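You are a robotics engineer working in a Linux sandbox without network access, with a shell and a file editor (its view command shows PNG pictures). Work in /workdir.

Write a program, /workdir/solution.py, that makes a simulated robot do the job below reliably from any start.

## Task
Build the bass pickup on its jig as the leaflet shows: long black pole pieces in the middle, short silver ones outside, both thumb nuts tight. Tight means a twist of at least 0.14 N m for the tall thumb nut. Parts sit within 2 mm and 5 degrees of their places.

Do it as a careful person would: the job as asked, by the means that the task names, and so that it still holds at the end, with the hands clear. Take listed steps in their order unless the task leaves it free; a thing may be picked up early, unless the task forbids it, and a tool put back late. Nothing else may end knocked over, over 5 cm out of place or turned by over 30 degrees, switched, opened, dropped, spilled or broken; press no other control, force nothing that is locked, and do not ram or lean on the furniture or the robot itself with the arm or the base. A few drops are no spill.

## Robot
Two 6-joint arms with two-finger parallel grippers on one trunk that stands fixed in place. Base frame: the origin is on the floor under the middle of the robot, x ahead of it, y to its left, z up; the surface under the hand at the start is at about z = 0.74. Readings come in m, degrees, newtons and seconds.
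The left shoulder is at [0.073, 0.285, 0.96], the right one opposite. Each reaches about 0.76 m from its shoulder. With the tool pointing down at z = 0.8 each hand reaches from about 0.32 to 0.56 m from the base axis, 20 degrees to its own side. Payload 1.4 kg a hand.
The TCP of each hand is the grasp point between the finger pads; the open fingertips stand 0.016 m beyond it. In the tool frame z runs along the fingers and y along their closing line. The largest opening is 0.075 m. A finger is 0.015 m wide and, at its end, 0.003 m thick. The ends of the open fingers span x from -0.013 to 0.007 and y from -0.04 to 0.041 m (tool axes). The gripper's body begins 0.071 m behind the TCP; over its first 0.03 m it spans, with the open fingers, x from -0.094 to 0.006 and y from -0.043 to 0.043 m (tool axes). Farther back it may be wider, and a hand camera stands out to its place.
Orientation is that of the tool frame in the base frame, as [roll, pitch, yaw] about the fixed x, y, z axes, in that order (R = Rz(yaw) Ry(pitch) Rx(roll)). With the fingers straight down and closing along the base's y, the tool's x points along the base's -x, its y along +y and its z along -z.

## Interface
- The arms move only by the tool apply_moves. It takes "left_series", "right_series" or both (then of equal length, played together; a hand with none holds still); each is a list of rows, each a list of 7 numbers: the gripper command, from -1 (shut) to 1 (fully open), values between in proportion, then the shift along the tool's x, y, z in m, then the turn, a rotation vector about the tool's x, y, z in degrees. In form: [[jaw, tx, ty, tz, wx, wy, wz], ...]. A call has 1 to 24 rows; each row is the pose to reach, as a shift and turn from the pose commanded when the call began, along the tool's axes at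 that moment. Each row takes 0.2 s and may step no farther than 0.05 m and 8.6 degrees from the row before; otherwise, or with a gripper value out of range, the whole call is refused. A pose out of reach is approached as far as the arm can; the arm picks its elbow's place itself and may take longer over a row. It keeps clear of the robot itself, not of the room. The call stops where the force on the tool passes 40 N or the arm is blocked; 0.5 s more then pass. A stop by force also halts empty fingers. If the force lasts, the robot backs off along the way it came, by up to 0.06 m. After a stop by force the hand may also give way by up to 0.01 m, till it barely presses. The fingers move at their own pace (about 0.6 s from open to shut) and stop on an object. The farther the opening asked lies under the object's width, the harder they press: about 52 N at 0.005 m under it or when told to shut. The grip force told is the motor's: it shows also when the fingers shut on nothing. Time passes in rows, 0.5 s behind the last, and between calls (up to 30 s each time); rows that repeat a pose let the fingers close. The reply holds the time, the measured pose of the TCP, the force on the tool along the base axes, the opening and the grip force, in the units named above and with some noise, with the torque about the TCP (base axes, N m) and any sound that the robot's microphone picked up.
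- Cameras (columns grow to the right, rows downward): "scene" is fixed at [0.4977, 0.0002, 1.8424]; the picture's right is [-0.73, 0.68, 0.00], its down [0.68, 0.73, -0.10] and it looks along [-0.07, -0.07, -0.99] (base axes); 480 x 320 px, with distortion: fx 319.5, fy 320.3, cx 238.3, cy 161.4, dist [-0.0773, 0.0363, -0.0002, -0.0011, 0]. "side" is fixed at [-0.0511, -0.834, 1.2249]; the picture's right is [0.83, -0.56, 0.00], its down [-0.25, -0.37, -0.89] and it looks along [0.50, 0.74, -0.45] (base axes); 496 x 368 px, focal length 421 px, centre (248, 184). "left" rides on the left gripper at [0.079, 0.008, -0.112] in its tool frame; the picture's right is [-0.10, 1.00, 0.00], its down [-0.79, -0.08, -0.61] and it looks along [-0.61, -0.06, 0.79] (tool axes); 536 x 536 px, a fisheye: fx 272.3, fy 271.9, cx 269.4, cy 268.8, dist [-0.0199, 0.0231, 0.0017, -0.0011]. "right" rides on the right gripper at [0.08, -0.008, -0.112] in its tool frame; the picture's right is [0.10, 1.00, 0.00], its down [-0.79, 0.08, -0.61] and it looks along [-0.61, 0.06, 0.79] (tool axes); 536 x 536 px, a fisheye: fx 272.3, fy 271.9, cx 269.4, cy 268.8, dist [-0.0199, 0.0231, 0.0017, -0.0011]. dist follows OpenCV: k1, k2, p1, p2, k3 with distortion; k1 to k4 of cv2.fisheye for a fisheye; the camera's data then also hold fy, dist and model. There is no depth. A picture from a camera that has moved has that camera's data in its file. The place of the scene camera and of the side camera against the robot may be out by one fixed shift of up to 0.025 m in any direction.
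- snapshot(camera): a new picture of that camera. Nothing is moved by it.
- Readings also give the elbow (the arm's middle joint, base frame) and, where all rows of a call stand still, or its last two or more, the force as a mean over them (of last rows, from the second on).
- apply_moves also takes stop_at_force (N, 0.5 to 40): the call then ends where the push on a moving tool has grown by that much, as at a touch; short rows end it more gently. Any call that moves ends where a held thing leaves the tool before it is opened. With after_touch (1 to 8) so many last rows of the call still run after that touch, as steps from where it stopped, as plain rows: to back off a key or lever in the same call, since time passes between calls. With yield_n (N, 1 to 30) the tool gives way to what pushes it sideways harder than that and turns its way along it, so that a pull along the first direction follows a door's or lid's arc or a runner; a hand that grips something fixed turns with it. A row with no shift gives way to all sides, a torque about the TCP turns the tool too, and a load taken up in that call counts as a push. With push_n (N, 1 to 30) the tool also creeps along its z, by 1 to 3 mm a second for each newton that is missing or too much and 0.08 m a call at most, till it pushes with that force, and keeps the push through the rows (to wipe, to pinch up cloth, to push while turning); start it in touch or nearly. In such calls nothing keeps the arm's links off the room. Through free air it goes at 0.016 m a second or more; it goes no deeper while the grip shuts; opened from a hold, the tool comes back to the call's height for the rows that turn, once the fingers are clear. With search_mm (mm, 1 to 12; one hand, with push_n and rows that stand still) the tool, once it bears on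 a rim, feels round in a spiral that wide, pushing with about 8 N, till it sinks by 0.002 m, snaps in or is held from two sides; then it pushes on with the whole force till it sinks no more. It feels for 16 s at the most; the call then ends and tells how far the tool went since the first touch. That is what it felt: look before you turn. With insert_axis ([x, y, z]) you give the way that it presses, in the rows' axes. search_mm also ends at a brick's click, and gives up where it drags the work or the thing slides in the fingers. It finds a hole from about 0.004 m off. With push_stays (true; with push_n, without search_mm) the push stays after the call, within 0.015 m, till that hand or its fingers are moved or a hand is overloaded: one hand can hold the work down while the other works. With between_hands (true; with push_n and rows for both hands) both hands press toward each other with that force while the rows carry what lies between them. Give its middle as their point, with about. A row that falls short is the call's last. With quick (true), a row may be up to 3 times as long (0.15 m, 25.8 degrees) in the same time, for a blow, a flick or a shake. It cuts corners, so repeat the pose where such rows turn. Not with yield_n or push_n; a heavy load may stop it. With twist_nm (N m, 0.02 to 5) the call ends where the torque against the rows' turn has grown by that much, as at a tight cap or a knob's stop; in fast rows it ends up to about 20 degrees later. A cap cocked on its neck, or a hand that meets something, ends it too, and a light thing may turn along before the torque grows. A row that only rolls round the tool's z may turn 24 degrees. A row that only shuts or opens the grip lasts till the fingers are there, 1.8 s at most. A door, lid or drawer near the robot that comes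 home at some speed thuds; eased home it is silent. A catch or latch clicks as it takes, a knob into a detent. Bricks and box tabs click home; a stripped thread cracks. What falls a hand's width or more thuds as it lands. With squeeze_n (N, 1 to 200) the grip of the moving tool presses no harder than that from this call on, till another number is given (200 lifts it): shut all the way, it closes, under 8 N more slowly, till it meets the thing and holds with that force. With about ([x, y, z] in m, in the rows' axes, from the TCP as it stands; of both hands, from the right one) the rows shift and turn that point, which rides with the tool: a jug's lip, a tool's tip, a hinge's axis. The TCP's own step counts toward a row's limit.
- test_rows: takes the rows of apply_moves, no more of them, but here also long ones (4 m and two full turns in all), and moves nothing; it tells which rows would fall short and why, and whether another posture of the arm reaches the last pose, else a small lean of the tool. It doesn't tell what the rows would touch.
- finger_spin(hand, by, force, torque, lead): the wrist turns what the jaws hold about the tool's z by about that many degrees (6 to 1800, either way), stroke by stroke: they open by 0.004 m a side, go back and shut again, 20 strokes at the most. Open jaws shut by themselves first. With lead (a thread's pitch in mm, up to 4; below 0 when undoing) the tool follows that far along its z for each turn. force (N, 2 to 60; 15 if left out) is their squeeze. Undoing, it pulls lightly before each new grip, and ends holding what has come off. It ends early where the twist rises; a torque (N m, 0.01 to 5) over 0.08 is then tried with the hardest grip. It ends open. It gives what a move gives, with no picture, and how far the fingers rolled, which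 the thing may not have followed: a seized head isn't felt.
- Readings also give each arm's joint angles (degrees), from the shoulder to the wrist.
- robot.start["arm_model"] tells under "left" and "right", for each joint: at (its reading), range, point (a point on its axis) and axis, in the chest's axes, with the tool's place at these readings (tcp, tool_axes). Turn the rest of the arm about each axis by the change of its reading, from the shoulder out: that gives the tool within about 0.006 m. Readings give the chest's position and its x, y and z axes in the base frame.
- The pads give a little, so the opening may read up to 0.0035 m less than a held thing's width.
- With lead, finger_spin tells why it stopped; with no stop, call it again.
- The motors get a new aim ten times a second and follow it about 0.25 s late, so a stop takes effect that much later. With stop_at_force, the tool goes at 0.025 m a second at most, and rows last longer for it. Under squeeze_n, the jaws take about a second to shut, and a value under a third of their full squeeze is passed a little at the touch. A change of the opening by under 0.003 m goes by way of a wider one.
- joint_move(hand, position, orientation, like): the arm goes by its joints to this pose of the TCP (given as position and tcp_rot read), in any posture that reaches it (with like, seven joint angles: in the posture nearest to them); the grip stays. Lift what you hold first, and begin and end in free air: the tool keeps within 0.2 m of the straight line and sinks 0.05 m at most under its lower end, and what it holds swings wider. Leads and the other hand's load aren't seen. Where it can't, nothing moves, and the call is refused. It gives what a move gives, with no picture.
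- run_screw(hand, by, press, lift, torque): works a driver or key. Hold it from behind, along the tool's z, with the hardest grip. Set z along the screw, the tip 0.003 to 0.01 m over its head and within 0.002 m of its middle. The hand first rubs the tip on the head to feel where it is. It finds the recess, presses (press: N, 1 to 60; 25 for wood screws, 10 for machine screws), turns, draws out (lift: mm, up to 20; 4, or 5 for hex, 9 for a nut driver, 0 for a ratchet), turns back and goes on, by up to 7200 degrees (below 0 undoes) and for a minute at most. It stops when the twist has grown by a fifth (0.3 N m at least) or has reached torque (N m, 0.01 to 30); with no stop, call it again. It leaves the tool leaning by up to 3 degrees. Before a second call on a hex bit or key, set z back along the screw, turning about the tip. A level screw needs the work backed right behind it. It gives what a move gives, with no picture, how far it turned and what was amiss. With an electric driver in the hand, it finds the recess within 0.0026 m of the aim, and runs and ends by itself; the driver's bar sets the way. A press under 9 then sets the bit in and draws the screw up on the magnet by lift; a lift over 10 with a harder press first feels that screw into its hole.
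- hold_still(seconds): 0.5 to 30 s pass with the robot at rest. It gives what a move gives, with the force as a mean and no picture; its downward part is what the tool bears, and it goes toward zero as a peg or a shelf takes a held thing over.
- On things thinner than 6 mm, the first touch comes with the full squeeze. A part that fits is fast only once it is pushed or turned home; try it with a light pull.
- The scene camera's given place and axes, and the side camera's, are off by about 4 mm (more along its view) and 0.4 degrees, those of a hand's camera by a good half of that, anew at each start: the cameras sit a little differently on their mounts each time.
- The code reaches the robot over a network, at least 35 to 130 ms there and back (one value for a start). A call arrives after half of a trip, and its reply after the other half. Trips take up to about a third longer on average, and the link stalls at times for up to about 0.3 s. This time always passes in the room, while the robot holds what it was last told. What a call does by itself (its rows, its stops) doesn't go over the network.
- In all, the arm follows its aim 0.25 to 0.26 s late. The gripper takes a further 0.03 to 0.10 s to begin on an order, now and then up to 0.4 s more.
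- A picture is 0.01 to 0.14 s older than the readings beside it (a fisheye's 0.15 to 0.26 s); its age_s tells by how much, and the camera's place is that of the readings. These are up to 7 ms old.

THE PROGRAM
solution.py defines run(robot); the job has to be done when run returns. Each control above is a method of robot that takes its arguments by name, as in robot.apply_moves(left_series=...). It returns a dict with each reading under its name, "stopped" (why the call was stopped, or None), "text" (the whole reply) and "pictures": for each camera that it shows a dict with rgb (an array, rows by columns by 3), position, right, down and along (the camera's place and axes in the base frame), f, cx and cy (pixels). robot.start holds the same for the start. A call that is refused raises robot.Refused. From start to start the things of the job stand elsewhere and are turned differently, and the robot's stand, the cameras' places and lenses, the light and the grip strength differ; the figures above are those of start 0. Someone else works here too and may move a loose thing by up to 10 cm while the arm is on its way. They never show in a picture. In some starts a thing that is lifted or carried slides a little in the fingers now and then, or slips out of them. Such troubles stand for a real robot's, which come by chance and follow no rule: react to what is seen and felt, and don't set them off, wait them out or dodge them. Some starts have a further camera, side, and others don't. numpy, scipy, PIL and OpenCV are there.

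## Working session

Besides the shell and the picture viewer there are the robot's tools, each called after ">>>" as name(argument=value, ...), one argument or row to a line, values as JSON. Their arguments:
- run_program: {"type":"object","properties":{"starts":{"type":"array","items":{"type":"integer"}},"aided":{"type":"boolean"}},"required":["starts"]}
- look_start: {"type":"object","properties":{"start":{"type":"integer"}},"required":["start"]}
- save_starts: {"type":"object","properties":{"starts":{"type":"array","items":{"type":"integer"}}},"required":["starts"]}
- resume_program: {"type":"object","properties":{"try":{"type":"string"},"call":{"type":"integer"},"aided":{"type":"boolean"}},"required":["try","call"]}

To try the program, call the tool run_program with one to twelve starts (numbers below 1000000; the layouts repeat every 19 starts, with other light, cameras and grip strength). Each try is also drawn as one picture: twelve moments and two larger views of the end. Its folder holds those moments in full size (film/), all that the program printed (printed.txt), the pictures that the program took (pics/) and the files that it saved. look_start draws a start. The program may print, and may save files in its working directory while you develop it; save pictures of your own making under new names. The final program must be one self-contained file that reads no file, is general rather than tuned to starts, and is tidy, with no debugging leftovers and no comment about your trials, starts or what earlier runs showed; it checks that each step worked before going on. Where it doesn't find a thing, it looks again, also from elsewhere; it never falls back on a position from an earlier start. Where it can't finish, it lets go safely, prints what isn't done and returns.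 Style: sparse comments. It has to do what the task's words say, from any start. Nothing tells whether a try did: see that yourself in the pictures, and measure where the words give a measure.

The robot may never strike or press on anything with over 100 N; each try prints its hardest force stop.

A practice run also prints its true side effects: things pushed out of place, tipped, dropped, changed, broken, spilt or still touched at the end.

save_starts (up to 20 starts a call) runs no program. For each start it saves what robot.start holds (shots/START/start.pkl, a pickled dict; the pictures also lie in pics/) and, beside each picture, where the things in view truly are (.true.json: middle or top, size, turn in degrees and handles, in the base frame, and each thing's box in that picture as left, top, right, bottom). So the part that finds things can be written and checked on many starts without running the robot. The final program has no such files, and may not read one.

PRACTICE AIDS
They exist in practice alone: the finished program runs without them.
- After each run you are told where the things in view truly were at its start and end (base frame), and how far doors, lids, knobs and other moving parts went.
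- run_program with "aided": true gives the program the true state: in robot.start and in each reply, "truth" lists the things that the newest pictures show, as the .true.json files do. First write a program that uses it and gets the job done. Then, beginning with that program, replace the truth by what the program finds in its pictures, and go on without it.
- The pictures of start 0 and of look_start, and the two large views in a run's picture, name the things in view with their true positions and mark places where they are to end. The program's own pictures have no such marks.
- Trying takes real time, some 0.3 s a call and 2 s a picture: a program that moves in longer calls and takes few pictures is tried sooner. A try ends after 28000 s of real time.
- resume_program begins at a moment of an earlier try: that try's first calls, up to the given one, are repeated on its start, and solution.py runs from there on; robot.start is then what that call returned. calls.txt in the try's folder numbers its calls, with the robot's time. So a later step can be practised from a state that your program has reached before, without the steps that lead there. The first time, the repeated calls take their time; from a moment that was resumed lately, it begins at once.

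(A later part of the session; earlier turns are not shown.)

```bash
cd /workdir; cat src/h_job.py src/i_job.py
```

```text
# ---------------------------------------------------------------- getting about and looking

# Where the left hand's camera looks at first: the spot (None for the jig), yaw, pitch and distance.
TOUR = [(None, -85, 0, 0.24), (None, 25, 0, 0.25), ((0.64, 0.22), 0, 15, 0.30), ((0.55, 0.5), 30, 0, 0.31),
        ((0.30, 0.36), 20, -20, 0.32), ((0.29, 0.1), -50, -20, 0.31)]
JIG_AREA = (0.33, 0.67, -0.22, 0.27)
SWEEP = [np.array([x, y * sign, TABLE]) for x, sign in ((0.29, 1), (0.47, -1), (0.65, 1)) for y in np.arange(-0.51, 0.52, 0.17)]


class Failure(Exception):
    """The job can't be finished."""


def bearing(arm, point):
    d = point - shoulder(arm.side)
    return np.arctan2(d[1], d[0]) / DEG


class Bench:
    def __init__(self, robot):
        self.robot, self.world = robot, World()
        self.arms = [Arm(robot, self.world, name) for name in SIDE]
        self.jig, self.doubts, self.emptied = None, [], []

    def over(self, arm, T, height=TRAVEL):
        """A frame above T that the arm reaches, clear of the leaflet."""
        T = shifted(T, UP * max(0, height - T[2, 3]))
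        inward = unit((shoulder(arm.side) - T[:3, 3]) * [1, 1, 0])
        nearer = (shifted(T, inward * step) for step in np.arange(0, 0.12, 0.005))
        return next((U for U in nearer if arm.margin(U) > 1 and self.before_leaflet(U)), T)

    def before_leaflet(self, T):
        return all(leaflet.shape.clearance(apply(inv(leaflet.T) @ T, OPEN_HAND)).min() > 0.025
                   for leaflet in self.world.all("leaflet"))

    def travel(self, arm, T, opening=None):
        """Up, across and down to T, once the other hand is out of the way."""
        for other in self.arms:
            if other is not arm and norm(other.T[:3, 3] - self.rest(other)[:3, 3]) > 0.05:
                self.park(other)
        self.cross(arm, T, opening)

    def cross(self, arm, T, opening=None):
        def high(U):
            hanging = apply(U @ arm.held.local, arm.held.shape.rims[::20, :3]) if arm.held else np.zeros((0, 3))
            lowest = np.vstack([apply(U, OPEN_HAND), hanging])[:, 2].min()
            return self.over(arm, U, max(TRAVEL, U[2, 3] + TABLE + 0.08 - lowest))

        start, end = high(arm.T), high(T)
        between = [arm.base @ forward(arm.side, q)[0] for q in np.linspace(arm.ideal(start), arm.ideal(end), 8)[1:-1]]
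        arm.go(start, *map(high, between), end, T, opening=opening, free=True)

    def rest(self, arm):
        return frame((0.2, -0.5 * arm.side, 0.95), downward(-50 * arm.side))

    def park(self, arm):
        self.cross(arm, self.rest(arm))

    def aimed(self, arm, point, yaw, pitch, distance, off=0.4):
        """The tool's frame that has the point in the free part of its camera's picture."""
        R = downward(yaw, pitch)
        return frame(point - R @ (arm.mount.local[:3, 3] + distance * np.array([-np.sin(off), 0, np.cos(off)])), R)

    def view_from(self, arm, spot, yaw, pitch, distance):
        for lean in range(pitch, 60, 3):
            T = self.aimed(arm, np.array([*spot[:2], TABLE]), yaw, lean, distance)
            if arm.margin(T) > 6:
                self.travel(arm, T)
                break
        return arm.view()

    def views_of(self, point, distance, count=2):
        """The steepest pictures of the point that the hands can take, each from another side."""
        options, views, rays = [], [], []
        for arm, swing, pitch, off, more in itertools.product(
                self.arms, range(-100, 101, 25), range(-20, 61, 10), (0.1, 0.35), (0, 0.04, 0.1)):
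            T = self.aimed(arm, point, bearing(arm, point) + swing, pitch, distance + more, off)
            if T[2, 3] > TRAVEL - 0.02 and arm.margin(T) > 6:
                ray = unit(apply(T, arm.mount.local[:3, 3]) - point)
                options.append((2 * (1 - ray[2]) + 5 * more, ray, arm, T))
        for _ in range(count):
            options.sort(key=lambda o: o[0] + sum(2 * max(0, 0.45 - norm(o[1] - ray)) for ray in rays)
                         + np.abs(o[2].ideal(o[3]) - o[2].q).max() / 600)
            for _, ray, arm, T in itertools.islice((o for o in options if self.before_leaflet(o[3])), 1):
                self.travel(arm, T, opening=0.075)
                views.append(self.world.keep(self.with_jig(arm.view())))
                rays.append(ray)
        return views

    def with_jig(self, view):
        if clearness(view, self.jig.shape, self.jig.T) > 0.12:
            self.world.observe(view, self.jig, least=0.45)
        return view

    def find_jig(self, arm):
        for yaw, distance in ((25, 0.36), (60, 0.33), (0, 0.33)):
            view = self.view_from(arm, (0.47, -0.05 * arm.side), yaw * arm.side, 0, distance)
            for _, T in TEMPLATES["jig"][0].spots([view], [clear_part(view)], JIG_AREA, 2, 1.5):
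                jig = self.jig or self.world.add("jig", known(T), spread(40, 0.3, 0.05, 8))
                if self.world.observe(view, jig, least=0.45, guess=inv(view.camera().T) @ T) > 0.45:
                    self.jig = jig
                    return view
                if not self.jig:
                    self.world.forget(jig)
        raise Failure("the jig is not to be seen")

    def survey(self):
        for arm in self.arms:
            arm.find_mount(arm.view(self.robot.start["pictures"][arm.name]))
        for arm in self.arms[::-1]:
            self.park(arm)
            if not arm.mounted:
                arm.find_mount(arm.view())
        views = []
        for arm in self.arms:
            views.append(self.world.keep(self.find_jig(arm)))
            for spot, yaw, pitch, distance in TOUR:
                spot = np.array(spot) * [1, -arm.side] if spot else self.jig.centre
                views.append(self.world.keep(self.with_jig(self.view_from(arm, spot, -yaw * arm.side, pitch, distance))))
        finder = Finder(self.world, views)
        finder.search_leaflet()
        finder.search_all()
        self.doubts = sorted(finder.doubts, key=lambda doubt: -doubt[0])
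        for kind in LOOKS:
            for point in self.likely(kind)[:2]:
                if finder.missing(kind):
                    self.search_at(point, kind)

    def likely(self, kind):
        """Places where a part that is missing may be."""
        holders = [holder.centre for holder in self.world.all(HOLDERS.get(kind))]
        return holders + [point for _, doubted, point in self.doubts if doubted == kind]

    def search_at(self, point, kind):
        self.doubts = [doubt for doubt in self.doubts if doubt[1] != kind or norm(doubt[2] - point) > 0.05]
        before = list(self.world.things)
        finder = Finder(self.world, self.views_of(np.array([*point[:2], TABLE + 0.01]), 0.22))
        finder.search_all(around(point, 0.135))
        for thing in self.world.things:
            thing.fresh = thing.fresh or thing not in before

    def loose(self, kind):
        return [thing for thing in self.world.all(kind) if not thing.seat]

    def find(self, kind):
        """The loose parts of a kind; looks until there is one."""
        lost = [point for quality, doubted, point in self.doubts if doubted == kind and quality >= 1]
        places = lost + self.emptied[:1] * (not lost) + self.likely(kind)[:5]
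        start = places[0] if places else self.jig.centre
        for point in places + sorted(SWEEP, key=lambda p: norm(p - start)):
            if self.loose(kind):
                break
            self.search_at(point, kind)
        if not self.loose(kind):
            raise Failure("no " + kind + " is to be found")
        return self.loose(kind)

    def lose(self, thing, point):
        """The thing is not where it was thought to be, but may be near the point."""
        self.doubts = [(1.0, t.kind, point) for t in self.world.things if thing in (t, t.parent)] + self.doubts
        self.world.forget(thing)


# ---------------------------------------------------------------- the job

# Where a part sits on the plate (the plate and the nuts on the jig). Then, in mm: how high over that it first meets its
# guides, how far it sinks to be on them, under which height it may be let go, and to which it is lowered. Then how well
# it is aimed, in mm and degrees.
Seat = collections.namedtuple("Seat", "kind T entry bite free low aim twist")
SEATS = ([Seat("plate", place(z=JIG_TOP), STUD_TOP - JIG_TOP, 1.8, 4, 0, 0.55, 0.3)]
         + [Seat("spacer", place(x, 0, PLATE_TOP, 90), PIN_TOP - PLATE_TOP, 1.8, 4, 0, 0.5, 1) for x in (39.5, -39.5)]
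         + [Seat("bar", place(z=PLATE_TOP), 3.4, 1.6, 1.8, 0, 0.45, 0.6)]
         + [Seat("coil", place(0, y, 7.6), PIN_TOP - 7.6, 1.8, 3, 0, 0.55, 0.5) for y in (-16, 16)]
         + [Seat("long pole", place(*p, PLATE_TOP), 18.6, 1.8, 9, 4.5, 0.6, 9) for p in INNER]
         + [Seat("short pole", place(*p, PLATE_TOP), 18.6, 1.8, 10, 6.5, 0.6, 9) for p in OUTER]
         + [Seat("shell", place(z=PLATE_TOP), 17.5, 1.8, 3, 0, 0.6, 0.35)]
         + [Seat("nut", place(*p, JIG_TOP + 5.6), STUD_TOP - JIG_TOP - 5.6, 1.3, 7.8, 5.5, 0.6, 9) for p in STUDS])
ASIDE = [(0, 0)] * 3 + [(1.2, 0), (-1.2, 0), (0, 1.2), (0, -1.2), (0, 0), (1.3, 1.3), (-1.3, -1.3), (1.3, -1.3), (-1.3, 1.3)]
SHOULDER_JOINT = np.eye(6)[1]
THREAD = 0.8
TIGHT = 0.22


class Job(Bench):

    # ---- taking and laying down

    def look_at(self, arm, thing):
        """A picture of a loose part and of what stands near it. Gives how well the part was seen."""
        view = arm.view()
        for mark in self.world.all("jig", "tray", "rack"):
            if norm(mark.centre - thing.centre) < 0.14:
                quality = self.world.observe(view, mark, *[SLID] * (mark is not self.jig))
                if mark is thing.parent and quality < 0.25 and not thing.fresh:
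                    self.lose(mark, mark.centre)
                    raise Mishap("the " + mark.kind + " is not where it was")
        slacks = [] if thing.parent and thing.kind in ROUND else [level_cov(thing.T, 4, 0.2, 0.2, 5)]
        return self.world.observe(view, thing, *slacks, *[TIPPED] * (thing.kind in LEANING), least=0.22, gain=0.1)

    def approach(self, thing, grip):
        """Brings the open fingers round the part, watching it on the way down."""
        arm, style = grip.arm, grip.hold.style
        planned, best = thing.T, 0.0 if thing.fresh else 0.5

        def tool(height):
            return raised(off_table(thing.T @ grip.hold.G)[0], height)

        def watch():
            nonlocal best
            quality = self.look_at(arm, thing)
            if quality < 0.4 * best - 0.02:
                self.lose(thing, thing.centre)
                raise Mishap("the " + thing.kind + " is not where it was")
            if (np.abs(untwist(inv(planned) @ thing.T)) > 10 * UNITS).any():
                raise Mishap("the " + thing.kind + " has moved")
            best = quality

        self.travel(arm, self.over(arm, tool(55), 0), opening=0.075)
        watch()
        arm.line(tool(max(12, thing.shape.high[2] / MM - style.tip + 9)), opening=min(grip.opening + 0.012, 0.075))
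        watch()
        across = 1.3 if grip.opening - style.width * MM > 0.008 else 0.8
        arm.settle(tool((arm.T[2, 3] - tool(0)[2, 3]) / MM), (2 * across, 2 * across, 4, 2, 2, 2), 2)
        arm.line(tool(3), speed=0.25, opening=grip.opening)
        along = 1.0 if thing.kind in ROUND or thing.kind == "plate" else 2.0
        for attempt in range(4):
            watch()
            miss = np.abs(arm.miss(tool(0))[0])
            if attempt and (miss < np.array([along, across, 0.9, 1.2, 1.2, 1.3]) * (1 + 0.35 * attempt)).all():
                break
            arm.settle(tool(0), (along, across, 0.8, 1, 1, 1))
        trace("grasp", arm.miss(tool(0))[0])

    def pick(self, thing, grip):
        arm, hold = grip.arm, grip.hold
        thing.put(thing.pose @ grip.like, 0.0, thing.parent)
        self.approach(thing, grip)
        self.emptied.append(thing.centre)
        holder, thing.fresh = thing.parent, False
        arm.play([arm.sent] * 5, 0.0)
        trace("width", arm.width * 1e3)
        if not self.fits(arm, hold):
            arm.grip(grip.opening)
            arm.line(raised(arm.T, 35), speed=0.3)
            self.world.refuted.append((thing.kind, thing.centre))
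            self.lose(thing, thing.centre)
            raise Mishap("the fingers missed the " + thing.kind)
        self.attach(arm, thing, hold)
        arm.line(raised(arm.T, 30), speed=0.2)
        if holder:
            holder.loosen(spread(1.5, 0, 0, 1.5))
        self.check_held(arm, arm.view(), *self.slides(arm))

    @staticmethod
    def fits(arm, hold):
        return max(hold.style.width - 4.5, 0.7) < arm.width / MM < hold.style.width + 3

    def attach(self, arm, thing, hold):
        """The closing fingers have drawn the part to their middle."""
        thing.put(thing.pose, 0.0, arm)
        arm.held, arm.hold = thing, hold
        pinch = hold.G @ frame(hold.pad)
        A = adjoint(pinch)
        thing.loosen(A @ sigmas(0.4, 2, 0.3, 2, 1, 0.1 if thing.kind in ROUND else 2) @ A.T)
        self.world.assume(arm.pose.inv() @ thing.pose @ pinch, frame(hold.pad), sigmas(99, 0.25, 99, 0.5, 99, 0.5))

    def check_held(self, arm, view, *slips):
        """Follows the part if it has slipped about the pads in one of these ways."""
        thing = arm.held
        if not self.fits(arm, arm.hold):
            raise Mishap("the " + thing.kind + " has left the fingers")
        A = adjoint(inv(thing.local) @ frame(arm.hold.pad))
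        return self.world.observe(view, thing, *[A @ slip @ A.T for slip in slips], least=0.3, gain=0.13)

    @staticmethod
    def slides(arm):
        """A carried part may slide down between the pads and swing about them."""
        slip, down = sigmas(0.7, 0.1, 0.7, 0.3, 5, 0.3), arm.T[2, :3] * [1, 0, 1] * 2.5 * MM
        slip[:3, :3] += np.outer(down, down)
        return slip, slip * 6

    def release(self, arm, opening):
        thing = arm.held
        arm.grip(opening)
        thing.put(thing.pose, spread(0.5, 0.5, 0.5, 0.5))
        arm.held = None
        arm.line(raised(arm.T, 30), speed=0.3)
        return thing

    def lay_down(self, grip, T):
        arm, thing = grip.arm, grip.arm.held
        self.travel(arm, raised(T, 30) @ inv(thing.local))
        self.check_held(arm, self.with_jig(arm.view()), *self.slides(arm))
        arm.line(raised(T, 5) @ inv(thing.local), speed=0.3)
        arm.settle(raised(T, 3) @ inv(thing.local), (3, 3, 2, 1.2, 1.2, 4))
        arm.line(raised(T, -3) @ inv(thing.local), speed=0.15)
        self.release(arm, grip.opening)
        thing.put(known(levelled(thing.T, TABLE)), spread(2.5, 0.2, 0.2, 2))
        self.look_at(arm, thing)

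    # ---- setting a part in its seat

    def base(self, seat):
        return self.jig if seat.kind in ("plate", "nut") else self.world.all("plate")[0]

    def look_at_seat(self, arm, seat, *slips):
        view = arm.view()
        self.world.observe(view, self.jig)
        kinds = {"bar": "spacer", "coil": "spacer", "nut": "shell"}.get(seat.kind, "coil")
        for thing in self.world.all(kinds, "plate" if seat.kind != "nut" else None):
            if thing.seat:
                self.world.observe(view, thing)
        if arm.held:
            self.check_held(arm, view, *slips)
        return view

    def offset(self, arm, seat, goal):
        """The held part's pose against its seat in the seat's axes, and how each joint changes that."""
        part = arm.held
        D = inv(self.base(seat).T @ goal) @ part.T
        return untwist(D) / UNITS, np.kron(np.eye(2), D[:3, :3]) @ adjoint(inv(part.local)) @ arm.J / UNITS[:, None]

    def guided(self, arm, seat, goal):
        """Whether the held part has gone onto its guides."""
        x = self.offset(arm, seat, goal)[0]
        rise = abs(x[4]) * DEG * arm.held.shape.high[0] / MM / 2
        return x[2] + rise < seat.entry - seat.bite and norm(x[:2]) < 2.8

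    def aim(self, arm, seat, goal, aside):
        """Nudges the part over its seat, to where lowering the shoulder alone will bring it onto its guides."""
        tolerance = np.array([seat.aim, seat.aim, 2.4, 1.2, 0.9, seat.twist])
        for attempt in range(10):
            self.look_at_seat(arm, seat, *self.slides(arm))
            x, J = self.offset(arm, seat, goal)
            x[2] -= seat.entry
            onto = np.eye(6) - np.outer(J[:, 1], np.eye(6)[2]) / J[2, 1]
            onto[2] = np.eye(6)[2]
            miss = (np.r_[aside, 4.5, 0, 0, 0] - onto @ x) / tolerance
            trace("aim", x, miss)
            if self.guided(arm, seat, goal) or (np.abs(miss) < 1 + np.array([1, 1, 2, 2, 2, 1]) * 0.12 * (attempt + 1)).all():
                break
            arm.nudge(arm.best_nudge(miss, onto @ J / tolerance[:, None]))

    def tap(self, arm, seat, goal):
        """Lowers the shoulder. Tells whether the part went onto its guides."""
        x, J = self.offset(arm, seat, goal)
        start = arm.q + SHOULDER_JOINT * arm.friction[0, 1]
        down = start + SHOULDER_JOINT * max(0, x[2] - seat.entry + 4) / -J[2, 1]
        arm.play([*np.linspace(start, down, 4)[1:], down, down])
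        for more in (0.35, 0.7):
            if self.offset(arm, seat, goal)[0][2] > seat.entry - seat.bite - 0.8:
                arm.play([down + SHOULDER_JOINT * more] * 3)
        self.look_at_seat(arm, seat, sigmas(0.1, 0.1, 0.1, 0.1, 3, 0.1))
        trace("tap", self.offset(arm, seat, goal)[0] - np.eye(6)[2] * seat.entry, self.guided(arm, seat, goal))
        return self.guided(arm, seat, goal)

    def insert(self, arm, seat, goal):
        def tool(height):
            return raised(self.base(seat).T @ goal, height) @ inv(arm.held.local)

        self.travel(arm, tool(seat.entry + 24))
        self.look_at_seat(arm, seat, *self.slides(arm))
        arm.line(tool(seat.entry + 7), speed=0.25)
        for aside in ASIDE:
            self.aim(arm, seat, goal, aside)
            if self.tap(arm, seat, goal):
                break
            x, J = self.offset(arm, seat, goal)
            arm.nudge(SHOULDER_JOINT * max(5, seat.entry + 5 - x[2]) / J[2, 1])
        else:
            raise Mishap("the " + seat.kind + " does not go into its seat")
        for deeper in (1.5, 4, 7):
            arm.line(tool(seat.low - deeper), speed=0.12)
            trace("lowered", self.offset(arm, seat, goal)[0])
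            if self.offset(arm, seat, goal)[0][2] < seat.free:
                break

    def sits(self, thing, seat, goal, views):
        """Whether the pictures show the part in its seat rather than near it."""
        base, qualities = self.base(seat), []
        for cov in (spread(0.5, 0.3, 0.2, min(seat.twist, 0.8)), spread(2.5, 4, 4, 3)):
            with self.world.supposing():
                thing.put(base.pose @ goal, cov, base)
                qualities.append(np.mean([self.world.observe(view, thing, least=0.2) for view in views]))
                moved = (apply(inv(base.T @ goal) @ thing.T, thing.shape.rims[:, :3]) - thing.shape.rims[:, :3]) / MM
        astray = np.abs(moved).max() > 2.8 and moved[:, 2].min() > -1.5
        trace("sits", thing.kind, np.array(qualities), moved.min(0), moved.max(0))
        return qualities[0] > (max(0.25, qualities[1] - 0.12) if astray else 0.2)

    def confirm(self, arm, thing, seat, goal):
        base = self.base(seat)
        views = [self.look_at_seat(arm, seat)]
        if not self.sits(thing, seat, goal, views):
            views = self.views_of(apply(base.T @ goal, thing.shape.middle), 0.17)
            if not self.sits(thing, seat, goal, views):
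                thing.put(base.pose @ goal, spread(3, 5, 6, 4))
                quality = np.mean([self.world.observe(view, thing, spread(8, 8, 15, 15), least=0.3) for view in views])
                thing.fresh = True
                if quality < 0.35:
                    self.lose(thing, thing.centre)
                raise Mishap("the " + seat.kind + " is not in its seat")
        thing.put(base.pose @ goal, spread(0.4, 0.2, 0.1, min(seat.twist, 0.8)), base)
        self.world.observe(views[-1], thing)
        thing.seat = seat

    # ---- the nuts

    def stroke_range(self, arm, seat, hold, now):
        """The yaws about now between which the hand can turn the nut."""
        yaws = now + np.arange(-150, 151, 7.5)
        tools = np.array([[raised(self.jig.T @ seat.T @ place(yaw=yaw), h) @ hold.G for yaw in yaws] for h in (0, 8)])
        margin = arm.margin(tools).min(0)
        low = high = len(yaws) // 2
        while high - low < 18:
            ahead, behind = margin[low - 1], margin[high + 1]
            if max(ahead, behind) < 3:
                break
            low, high = (low - 1, high) if ahead > behind else (low, high + 1)
        return yaws[low], yaws[high]

    def wind(self, arm, tool, start, end, step=7.5):
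        """Turns the held nut clockwise. Tells whether the twist has risen to that of a tight nut."""
        rows = np.array([arm.angles(tool(yaw, -2)) for yaw in np.linspace(start, end, int((start - end) / step) + 2)])
        rate = np.gradient(rows, axis=0)
        rows += 0.6 * arm.drag(np.sign(rate) * (np.abs(rate) > 0.02 * step))
        stopped = arm.send([*rows[1:], rows[-1]], 0.0, twist_nm=TIGHT)
        trace("wind", stopped, "lag", rows[-1] - arm.q, arm.reply[arm.name + "_moment"], arm.width * 1e3)
        return stopped is not None and "left the tool" not in stopped

    def screw(self, arm, nut, seat, goal):
        hold, height = arm.hold, [seat.entry - 3]

        def tool(yaw, above=0.0):
            return raised(self.jig.T @ seat.T @ place(yaw=yaw), height[0] + above) @ hold.G

        def heading():
            return low + wrap(yaw_of(inv(self.jig.T @ seat.T) @ arm.T @ inv(hold.G)) - low - 60) + 60

        low, high = self.stroke_range(arm, seat, hold, yaw_of(inv(seat.T) @ goal))
        trace("strokes", low, high)
        stops = 0
        for stroke in range(60):
            start = heading()
            stops = stops + 1 if self.wind(arm, tool, start, low, 3 if stops else 7.5) else 0
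            height[0] = max(0.0, height[0] - THREAD * (start - heading()) / 360)
            trace("turned", start - heading(), height[0])
            arm.play([arm.angles(tool(heading(), 1))] * 4, 0.036)
            arm.held = None
            arm.go(*[tool(yaw, 1) for yaw in np.linspace(heading(), high, 10)[1:]])
            if stroke % 3 == 0 or stops:
                nut.put(self.jig.pose @ seat.T @ place(z=height[0]), spread(0.3, 1.5 if stroke else 2.5, 0.7, 0.1), self.jig)
                quality = self.world.observe(self.look_at_seat(arm, seat), nut)
                seen = (inv(seat.T) @ nut.local)[2, 3] / MM
                height[0] += 0.6 * (seen - height[0])
                trace("nut", quality, seen)
                if quality < 0.25 and stroke == 0:
                    break
            if stops >= 2 and height[0] < 2:
                self.probe(arm, tool, high)
                arm.line(raised(arm.T, 35), speed=0.3)
                nut.seat = seat
                return
            arm.settle(tool(high, 0.5), (1.5, 1.5, 1.2, 3, 3, 9), 2)
            arm.play([arm.sent] * 4, 0.0)
        arm.line(raised(arm.T, 35), speed=0.3)
        self.lose(nut, nut.centre)
        raise Mishap("the nut does not go down its stud")

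    def probe(self, *a):
        pass

    # ---- the whole

    def choose(self, seat):
        """A part for the seat and a way for it, with the place where it is laid down if it needs a new grip."""
        goal, options = raised(self.base(seat).T @ seat.T, seat.low), []
        planners = [(thing, Planner(self.world, self.arms, thing)) for thing in self.find(seat.kind)]
        for thing, planner in planners:
            way = planner.direct(thing.T, goal)
            if way:
                options.append((way.cost, thing, way, None))
        for thing, planner in planners:
            staged = min([option[0] for option in options] + [9]) > 4.5 and planner.staged(thing.T, goal)
            if staged:
                options.append((staged[0] + 2.5, thing, *staged[1:]))
        if not options:
            self.lose(planners[0][0], planners[0][0].centre)
            raise Mishap("no " + seat.kind + " can be taken")
        return min(options, key=lambda option: option[0])[1:]

    def advance(self, seat):
        """Brings a part into the seat, or to a better place for that."""
        thing, way, via = self.choose(seat)
        trace("way", thing, way.take, way.put, via is not None and (via[:2, 3], yaw_of(via)))
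        self.pick(thing, way.take)
        if via is not None:
            return self.lay_down(way.put, via @ way.put.like)
        arm, goal = way.put.arm, seat.T @ way.put.like
        self.insert(arm, seat, goal)
        if seat.kind == "nut":
            return self.screw(arm, thing, seat, goal)
        self.release(arm, way.put.opening)
        self.confirm(arm, thing, seat, goal)

    def recover(self):
        """Leaves both hands empty and above the things."""
        for arm in self.arms:
            if arm.held and not self.fits(arm, arm.hold):
                self.lose(arm.held, arm.T[:3, 3])
                arm.held = None
            if arm.T[2, 3] < TRAVEL - 0.02:
                arm.line(raised(arm.T, 30), speed=0.3)
            if arm.held:
                planner = Planner(self.world, [arm], arm.held)
                places, cost = planner.free_places()
                grip = Grip(0, arm, arm.hold, None, min(arm.width + 0.012, 0.075))
                places = (places[:, None] @ planner.likes).reshape(-1, 4, 4)
                cost = np.repeat(cost, len(planner.likes)) + effort(arm, places @ arm.hold.G)
                self.lay_down(grip, places[np.argmin(cost + 3 * np.linalg.norm(places[:, :3, 3] - arm.T[:3, 3], axis=1))])

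    def fill(self, seat):
        for attempt in range(12):
            try:
                self.recover()
                self.advance(seat)
            except Mishap as mishap:
                print("trying again:", mishap)
                trace("MISHAP", mishap)
            if any(thing.seat is seat for thing in self.world.things):
                return
        raise Failure("the " + seat.kind + " could not be put in")
```

```bash
cd /workdir; cat src/c_view.py src/d_world.py
```

```text
# ---------------------------------------------------------------- pictures

class View:
    """A picture with its lens; T is the camera's pose in the room."""

    def __init__(self, picture):
        self.rgb = np.asarray(picture["rgb"], np.float32)
        self.focal = np.array([picture["f"], picture.get("fy", picture["f"])])
        self.centre = np.array([picture["cx"], picture["cy"]])
        self.dist = np.r_[picture.get("dist", []), np.zeros(5)]
        self.fisheye = picture.get("model") == "fisheye"
        u, _, vt = np.linalg.svd(np.array([picture["right"], picture["down"], picture["along"]], float).T)
        self.T = frame(picture["position"], u @ vt)
        self.slopes = {}

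    def lens(self, p):
        x, y, z, k = p[..., 0], p[..., 1], p[..., 2], self.dist
        if self.fisheye:
            r = np.hypot(x, y) + 1e-12
            a = np.arctan2(r, z)
            s = a * a
            scale = a * (1 + s * (k[0] + s * (k[1] + s * (k[2] + s * k[3])))) / r
            return np.stack([x * scale, y * scale], -1) * self.focal + self.centre
        z = np.maximum(z, 1e-3)
        x, y = x / z, y / z
        s = x * x + y * y
        scale = 1 + s * (k[0] + s * (k[1] + s * k[4]))
        u = x * scale + 2 * k[2] * x * y + k[3] * (s + 2 * x * x)
        v = y * scale + 2 * k[3] * x * y + k[2] * (s + 2 * y * y)
        return np.stack([u, v], -1) * self.focal + self.centre

    def rays(self, uv):
        x = (uv - self.centre) / self.focal
        a = np.linalg.norm(x, axis=-1, keepdims=True)
        return np.concatenate([unit(x) * np.sin(a), np.cos(a)], -1)

    def within(self, uv, border=4):
        rows, cols = self.rgb.shape[:2]
        ok = (uv >= border).all(-1) & (uv[..., 0] < cols - 1 - border) & (uv[..., 1] < rows - 1 - border)
        if self.fisheye:
            ok &= np.linalg.norm(uv - self.centre, axis=-1) < 1.1 * self.focal[0] - border
        return ok

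    def sample(self, uv, image=None, how=cv2.INTER_CUBIC):
        image = self.rgb if image is None else image
        return cv2.remap(image, np.ascontiguousarray(uv, np.float32), None, how, borderMode=cv2.BORDER_REPLICATE)

    def slope(self, blur):
        """The colour gradient's tensor, scaled so that all clear edges count alike."""
        if blur not in self.slopes:
            image = cv2.GaussianBlur(np.sqrt(self.rgb + 8), (0, 0), blur)
            gx, gy = (cv2.Sobel(image, -1, *d, ksize=1) for d in ((1, 0), (0, 1)))
            xx, xy, yy = (cv2.transform(a * b, np.ones((1, 3))) for a, b in ((gx, gx), (gx, gy), (gy, gy)))
            self.slopes[blur] = np.dstack([xx, xy, yy]) / (xx + yy + (0.9 / blur) ** 2)[..., None]
        return self.slopes[blur]


class Outline:
    """The edge points of a shape that a picture can show, in the shape's own frame."""

    def __init__(self, view, shape, pose, screens=()):
        """pose takes the shape to the camera; screens are (shape, pose in the camera) that may hide it."""
        self.view = view
        p, t, out = shape.edges(inv(pose)[:3, 3])
        probe = apply(pose, p + out * 0.12 * MM)
        keep = view.within(view.lens(probe))
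        for other, T in screens:
            back = inv(T)
            keep[keep] = ~other.blocks(apply(back, probe[keep]), back[:3, 3], 0.8 * MM * isinstance(other, Jaws))
        self.p, self.t = p[keep], t[keep]

    def project(self, pose):
        """Pixels, their normals, and how the pixels move with a twist of the shape."""
        p, e = apply(pose, self.p), 1e-5
        uv = self.view.lens(p)
        by_shift = np.stack([self.view.lens(p + e * pose[:3, k]) - uv for k in range(3)], -1) / e
        by_turn = np.cross(self.p[:, None, :], by_shift)
        t = unit(np.einsum("nij,nj->ni", by_shift, self.t))
        return uv, np.c_[t[:, 1], -t[:, 0]], np.concatenate([by_shift, by_turn], -1)

    def reach(self, pose, cov):
        """How many pixels the edges may be off."""
        J = self.project(pose)[2]
        return np.sqrt(np.einsum("nia,ab,nib->", J, cov, J) / len(J))

    def search(self, pose, cov, tries):
        """The pose within cov whose edges lie best on the picture's, by narrowing random search."""
        uv, n, J = self.project(pose)
        pick = RNG.permutation(len(uv))[:220]
        uv, n, J = uv[pick], n[pick], J[pick]
        weights = np.c_[n[:, 0] ** 2, 2 * n[:, 0] * n[:, 1], n[:, 1] ** 2].astype(np.float32)
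        root = np.linalg.cholesky(cov)
        J = J @ root
        reach, axes = np.linalg.eigh(np.einsum("nia,nib->ab", J, J) / len(uv))
        reach = np.sqrt(np.maximum(reach, 1e-9))
        J = (J @ axes).reshape(-1, 6).T.astype(np.float32)
        x = RNG.normal(size=(tries, 6)) * 1.2
        x[0] = 0
        for blur in (3.0, 3.0, 2.0, 2.0, 1.2, 1.2, 1.2):
            if blur > 1.2 and reach[-1] < blur:
                continue
            at = uv.astype(np.float32) + (x.astype(np.float32) @ J).reshape(len(x), -1, 2)
            score = np.einsum("hnk,nk->h", self.view.sample(at, self.view.slope(blur), cv2.INTER_LINEAR), weights)
            score = score / len(uv) - 0.004 * (x ** 2).sum(1)
            best = x[np.argsort(-score)[:int(tries / 100 * blur)]]
            noise = RNG.normal(size=(tries // 3, 6)) * np.minimum(0.5 * blur / reach, 0.6)
            x = np.vstack([best, best[RNG.integers(len(best), size=len(noise))] + noise])
        return pose @ twist(root @ axes @ x[0])

    def profiles(self, uv, n, reach):
        """Offsets along the normals and the sharp edges' strength at each."""
        s = np.arange(-reach - 0.5, reach + 0.51, 0.25)
        line = uv[:, None] + s[None, :, None] * n[:, None]
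        t = np.c_[-n[:, 1], n[:, 0]][:, None]
        colour = sum(self.view.sample(line + k * t) for k in (-0.8, 0, 0.8)) / 3
        step = np.linalg.norm(colour[:, 4:] - colour[:, :-4], axis=-1)
        return s[2:-2], step / np.sqrt(colour[:, 2:-2].mean(-1).clip(0) + 30)

    def peaks(self, uv, n, reach):
        s, g = self.profiles(uv, n, reach)
        a, b, c = g[:, :-2], g[:, 1:-1], g[:, 2:]
        top = (b > a) & (b >= c)
        where = s[1:-1] + 0.125 * (a - c) / np.where(top, a - 2 * b + c, -1)
        strength = np.where(top, b * b / (b * b + 1.0), 0) * (b / (g.max(1, keepdims=True) + 1e-6)) ** 0.5
        order = np.argsort(-strength, 1)[:, :3]
        return np.take_along_axis(where, order, 1), np.take_along_axis(strength, order, 1)

    def refine(self, pose, prior, cov, widths):
        """Draws the edges onto the picture's. Gives the pose, its covariance and each point's weight."""
        uv, n, J = self.project(pose)
        J = np.einsum("ni,nia->na", n, J)
        where, strength = self.peaks(uv, n, 2 * widths[0])
        info, offset, x = np.linalg.inv(cov), untwist(inv(prior) @ pose), np.zeros(6)
        rows = np.arange(len(uv))
        for width in np.repeat(widths, 2):
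            w = strength * np.exp(-0.5 * ((where - (J @ x)[:, None]) / width) ** 2)
            k = w.argmax(1)
            w, target = w[rows, k], where[rows, k]
            A = J.T * w / EDGE_NOISE ** 2
            x = np.linalg.solve(A @ J + info, A @ target - info @ offset)
        self.weight, self.miss = w, target - J @ x
        return pose @ twist(x), np.linalg.inv(A @ J + info), w


EDGE_NOISE = 1.0
RNG = np.random.default_rng(0)


Match = collections.namedtuple("Match", "pose cov quality outline")


def fit(view, shape, prior, cov, screens=(), tries=1200, guess=None):
    """The shape's pose in the camera, its covariance, and the share of its edges that were found."""
    pose = prior if guess is None else guess
    for stage in range(4):
        outline = Outline(view, shape, pose, screens)
        if len(outline.p) < 12:
            return Match(prior, cov, 0.0, outline)
        if stage < 2:
            reach = outline.reach(pose, cov)
            if reach > (1.0, 6.0)[stage]:
                pose = outline.search(pose, cov * (1, 3 / reach)[stage] ** 2, int(tries * np.clip(reach / 5, 0.4, 4)))
        else:
            pose, after, weight = outline.refine(pose, prior, cov, ((2, 1.4, 1, 0.7, 0.5), (1, 0.7, 0.5, 0.4))[stage - 2])
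    return Match(pose, after, float(weight.mean()), outline)


class Template:
    """The edges that a part shows from above when it rests in one way, for a search over the table."""

    def __init__(self, shape, rest, height, cell, yaws=(0, 180)):
        self.rest, self.z, self.cell = rest, height * MM, cell * MM
        p, t, _ = shape.edges(apply(inv(rest), UP * 5))
        p, t = apply(rest, p), t @ rest[:3, :3].T
        keep = (np.abs(t[:, 2]) < 0.5) & (np.abs(p[:, 2] - self.z) < 8 * MM)
        self.p = p[keep, :2] / self.cell
        way = np.exp(2j * np.arctan2(t[keep, 0], -t[keep, 1]))
        weight = 1 / (1 + 0.9 * (way * way.mean().conj()).real)
        self.taps = way.conj() * weight / weight.sum()
        self.half = int(np.linalg.norm(self.p, axis=1).max()) + 2
        self.yaws = np.arange(*yaws, 1.7 / self.half / DEG)

    def field(self, view, mask, xs, ys):
        """The picture's edge directions on a grid at the template's height, and how well it shows each cell."""
        camera = view.camera().T
        grid = np.stack(np.broadcast_arrays(xs[:, None], ys, TABLE + self.z), -1)
        p = apply(inv(camera), grid).astype(np.float32)
        uv = view.lens(p)
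        image = cv2.GaussianBlur(np.sqrt(view.sample(uv, how=cv2.INTER_LINEAR) + 8), (0, 0), 0.8)
        gx, gy = (cv2.Sobel(image, -1, *d, ksize=1) for d in ((0, 1), (1, 0)))
        xx, xy, yy = (cv2.transform(a * b, np.ones((1, 3))) for a, b in ((gx, gx), (gx, gy), (gy, gy)))
        near = 0.25 ** 2 / np.einsum("ijk,ijk->ij", p, p)
        weight = view.sample(uv, mask, cv2.INTER_LINEAR) * near ** 3 * ((camera[2, 3] - TABLE) / 0.25) ** 3
        return (xx - yy + 2j * xy) / (xx + yy + 0.15) * weight, weight

    def spots(self, views, masks, box, count, blur=0.7):
        """The best places within the box (x0, x1, y0, y1), as (score, frame)."""
        pad = self.half * self.cell
        xs, ys = (np.arange(a - pad, b + pad + self.cell, self.cell) for a, b in (box[:2], box[2:]))
        size = fft.next_fast_len(len(xs)), fft.next_fast_len(len(ys))
        field, weight = np.zeros(size, np.complex64), np.full(size, 0.01, np.float32)
        for view, mask in zip(views, masks):
            camera = view.camera().T
            i, j = (np.flatnonzero(np.abs(axis - camera[k, 3]) < 1.3 * (camera[2, 3] - TABLE) + 0.05)
                    for k, axis in enumerate((xs, ys)))
            if min(len(i), len(j)) > 4:
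                f, w = self.field(view, mask, xs[i], ys[j])
                field[i[0]:i[-1] + 1, j[0]:j[-1] + 1] += f
                weight[i[0]:i[-1] + 1, j[0]:j[-1] + 1] += w
        spectrum = ndimage.fourier_gaussian(fft.fft2(field / weight), blur)
        best, turned = np.full(size, -1, np.float32), np.zeros(size, np.float32)
        for yaw in self.yaws:
            kernel = np.zeros(size, np.complex64)
            i, j = np.round(self.p @ rot("z", yaw)[:2, :2].T).astype(int).T
            np.add.at(kernel, (-i, -j), self.taps * np.exp(-2j * yaw * DEG))
            score = fft.ifft2(spectrum * fft.fft2(kernel)).real
            turned[score > best] = yaw
            best = np.maximum(best, score)
        inner = np.s_[self.half:len(xs) - self.half, self.half:len(ys) - self.half]
        best, turned, found = best[inner].copy(), turned[inner], []
        for _ in range(count):
            i, j = np.unravel_index(best.argmax(), best.shape)
            T = frame((xs[i + self.half], ys[j + self.half], TABLE), rot("z", turned[i, j]))
            found.append((float(best[i, j]), T @ self.rest))
            cv2.circle(best, (int(j), int(i)), max(6, self.half // 2), -1, -1)
        return found


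def lying(radius, length, slope=0.0):
    """A round part on its side; the radius is that of its lower end."""
    T = frame(UP * radius * MM * np.cos(slope * DEG), rot("y", 90 - slope))
    return shifted(T, [-length * MM / 2, 0, 0])


def templates(kind, *rests):
    return kind, [Template(SHAPES[kind], *rest) for rest in rests]


TEMPLATES = dict([
    templates("jig", (place(), JIG_TOP, 3, (55, 125))),
    templates("leaflet", (frame(UP * 0.132, rot("x", 70)), 0, 5, (-125, -55))),
    templates("tray", (place(), 7, 3, (0, 360))),
    templates("rack", (place(), 12, 2.5)),
    templates("shell", (place(), 21.5, 2.5)),
    templates("plate", (place(), 3, 2.5)),
    templates("coil", (place(), 12.6, 2)),
    templates("bar", (place(), 6, 2)),
    templates("spacer", (place(), 6, 1.5)),
    templates("nut", (place(), 28.5, 1.5, (0, 1)), (lying(5.75, 28.5, 12.6), 9, 2, (0, 360))),
    templates("long pole", (place(), 27.5, 1.5, (0, 1)), (lying(4.75, 28), 5, 1.5)),
    templates("short pole", (place(), 24.5, 1.5, (0, 1)), (lying(4.75, 25), 5, 1.5))])


# ---------------------------------------------------------------- what is known

STATES = 312
PICTURE_ERROR = spread(0.06, 0.06, 0.05, 0.04)


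class Pose:
    """A frame, and how it changes with the errors of all that is estimated."""

    def __init__(self, T, H):
        self.T, self.H = T, H

    def __matmul__(self, other):
        if isinstance(other, Pose):
            return Pose(self.T @ other.T, adjoint(inv(other.T)) @ self.H + other.H)
        return Pose(self.T @ other, adjoint(inv(other)) @ self.H)

    def inv(self):
        return Pose(inv(self.T), -adjoint(self.T) @ self.H)


def known(T):
    return Pose(T, np.zeros((6, STATES)))


class World:
    """One Kalman filter over the arms' errors, the cameras' mounts and the things' poses."""

    def __init__(self):
        self.P = np.zeros((STATES, STATES))
        self.owners, self.things, self.refuted, self.used = [], [], [], 0
        self.cameras = collections.deque(Frame(self, np.eye(4), np.zeros((6, 6))) for _ in range(16))
        self.free = [Thing(self) for _ in range(26)]

    def allot(self, owner, cov):
        at = slice(self.used, self.used + len(cov))
        self.used = at.stop
        self.P[at, at] = cov
        self.owners.append(owner)
        return at

    def cov(self, pose):
        return pose.H @ self.P @ pose.H.T

    def learn(self, pose, before, T, after):
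        """The pose, so far known within before, is found to be T within after."""
        gain = np.linalg.solve(before, pose.H @ self.P).T
        change = gain @ untwist(inv(pose.T) @ T)
        self.P -= gain @ (before - after) @ gain.T
        self.P = (self.P + self.P.T) / 2
        for owner in self.owners:
            owner.correct(change[owner.at])

    def assume(self, pose, T, cov):
        before = self.cov(pose) + PICTURE_ERROR * 0.01
        gain = before @ np.linalg.inv(before + cov)
        self.learn(pose, before, pose.T @ twist(gain @ untwist(inv(pose.T) @ T)), before - gain @ before)

    def keep(self, view):
        """Makes a picture usable after its arm has moved on."""
        camera = self.cameras[0]
        self.cameras.rotate()
        camera.put(view.camera(), 0.0)
        view.camera = lambda: camera.pose
        return view

    def add(self, kind, pose, cov, parent=None):
        thing = self.free.pop()
        thing.kind, thing.shape, thing.seat, thing.fresh = kind, SHAPES[kind], None, False
        thing.put(pose, cov, parent)
        self.things.append(thing)
        return thing

    def forget(self, thing):
        for child in [t for t in self.things if t.parent is thing]:
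            self.forget(child)
        thing.put(known(np.eye(4)), 0.0)
        self.things.remove(thing)
        self.free.append(thing)

    @contextlib.contextmanager
    def supposing(self):
        """What is learnt within is unlearnt afterwards."""
        P, states = self.P.copy(), [dict(vars(owner)) for owner in self.owners]
        things, free = list(self.things), list(self.free)
        yield
        self.P, self.things, self.free = P, things, free
        for owner, state in zip(self.owners, states):
            vars(owner).update(state)

    def all(self, *kinds):
        return [t for t in self.things if t.kind in kinds]

    def screens(self, camera, thing, T):
        """What may hide the thing at T in the camera."""
        back, centre = inv(camera.T), apply(T, thing.shape.middle)
        found = []
        for other in self.things:
            U = back @ other.T
            c = apply(U, other.shape.middle)
            if other is not thing and (
                    norm(unit(c) - unit(centre)) < 1.3 * (other.shape.radius / norm(c) + thing.shape.radius / norm(centre))):
                found.append((other.shape, U))
        return found

    def match(self, view, thing, slack=0.0, guess=None):
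        seen = view.camera().inv() @ thing.pose
        before = self.cov(seen) + PICTURE_ERROR + slack
        screens = view.screens + self.screens(view.camera(), thing, seen.T)
        return seen, before, fit(view, thing.shape, seen.T, before, screens, guess=guess)

    def observe(self, view, thing, *slacks, least=0.35, gain=0.06, guess=None):
        """Corrects the estimate by the thing's edges; the slacks say how it may have moved. Gives the quality."""
        seen, before, best = self.match(view, thing, guess=guess)
        taken = None
        for slack in slacks:
            if best.quality < 0.72:
                wider = self.match(view, thing, slack)
                shown = min(1.0, (len(wider[2].outline.p) + 1) / (len(best.outline.p) + 1))
                if wider[2].quality * shown > max(best.quality + gain, least):
                    (seen, before, best), taken = wider, slack
        if best.quality < least:
            return best.quality
        if taken is not None:
            thing.loosen(taken)
        if (np.abs(untwist(inv(seen.T) @ best.pose)) > np.array([3, 3, 3, 1.5, 1.5, 1.5]) * UNITS).any():
            self.learn(seen, before, best.pose, before)
            seen = view.camera().inv() @ thing.pose
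            before = self.cov(seen) + PICTURE_ERROR
            pose, after, _ = best.outline.refine(best.pose, seen.T, before, (0.7, 0.5, 0.4))
            best = best._replace(pose=pose, cov=after)
        self.learn(seen, before, best.pose, best.cov)
        return best.quality


class Frame:
    """An estimated frame: in the room, in a hand or on another thing."""

    def __init__(self, world, T, cov):
        self.world, self.local, self.parent = world, T, None
        self.at = world.allot(self, cov)

    def correct(self, change):
        self.local = self.local @ twist(change)

    @property
    def pose(self):
        own = known(self.local)
        own.H[:, self.at] = np.eye(6)
        return self.parent.pose @ own if self.parent else own

    @property
    def T(self):
        return self.parent.T @ self.local if self.parent else self.local

    def loosen(self, cov):
        self.world.P[self.at, self.at] += cov

    def put(self, pose, cov, parent=None):
        """From now on it is at this pose, give or take cov, and moves with its parent."""
        P = self.world.P
        pose = parent.pose.inv() @ pose if parent else pose
        across = pose.H @ P
        own = across @ pose.H.T + cov
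        P[self.at], P[:, self.at] = across, across.T
        P[self.at, self.at] = own
        self.local, self.parent = pose.T, parent


class Thing(Frame):
    def __init__(self, world):
        super().__init__(world, np.eye(4), np.zeros((6, 6)))
        self.kind = self.shape = self.seat = self.fresh = None

    @property
    def centre(self):
        return apply(self.T, self.shape.middle)
```

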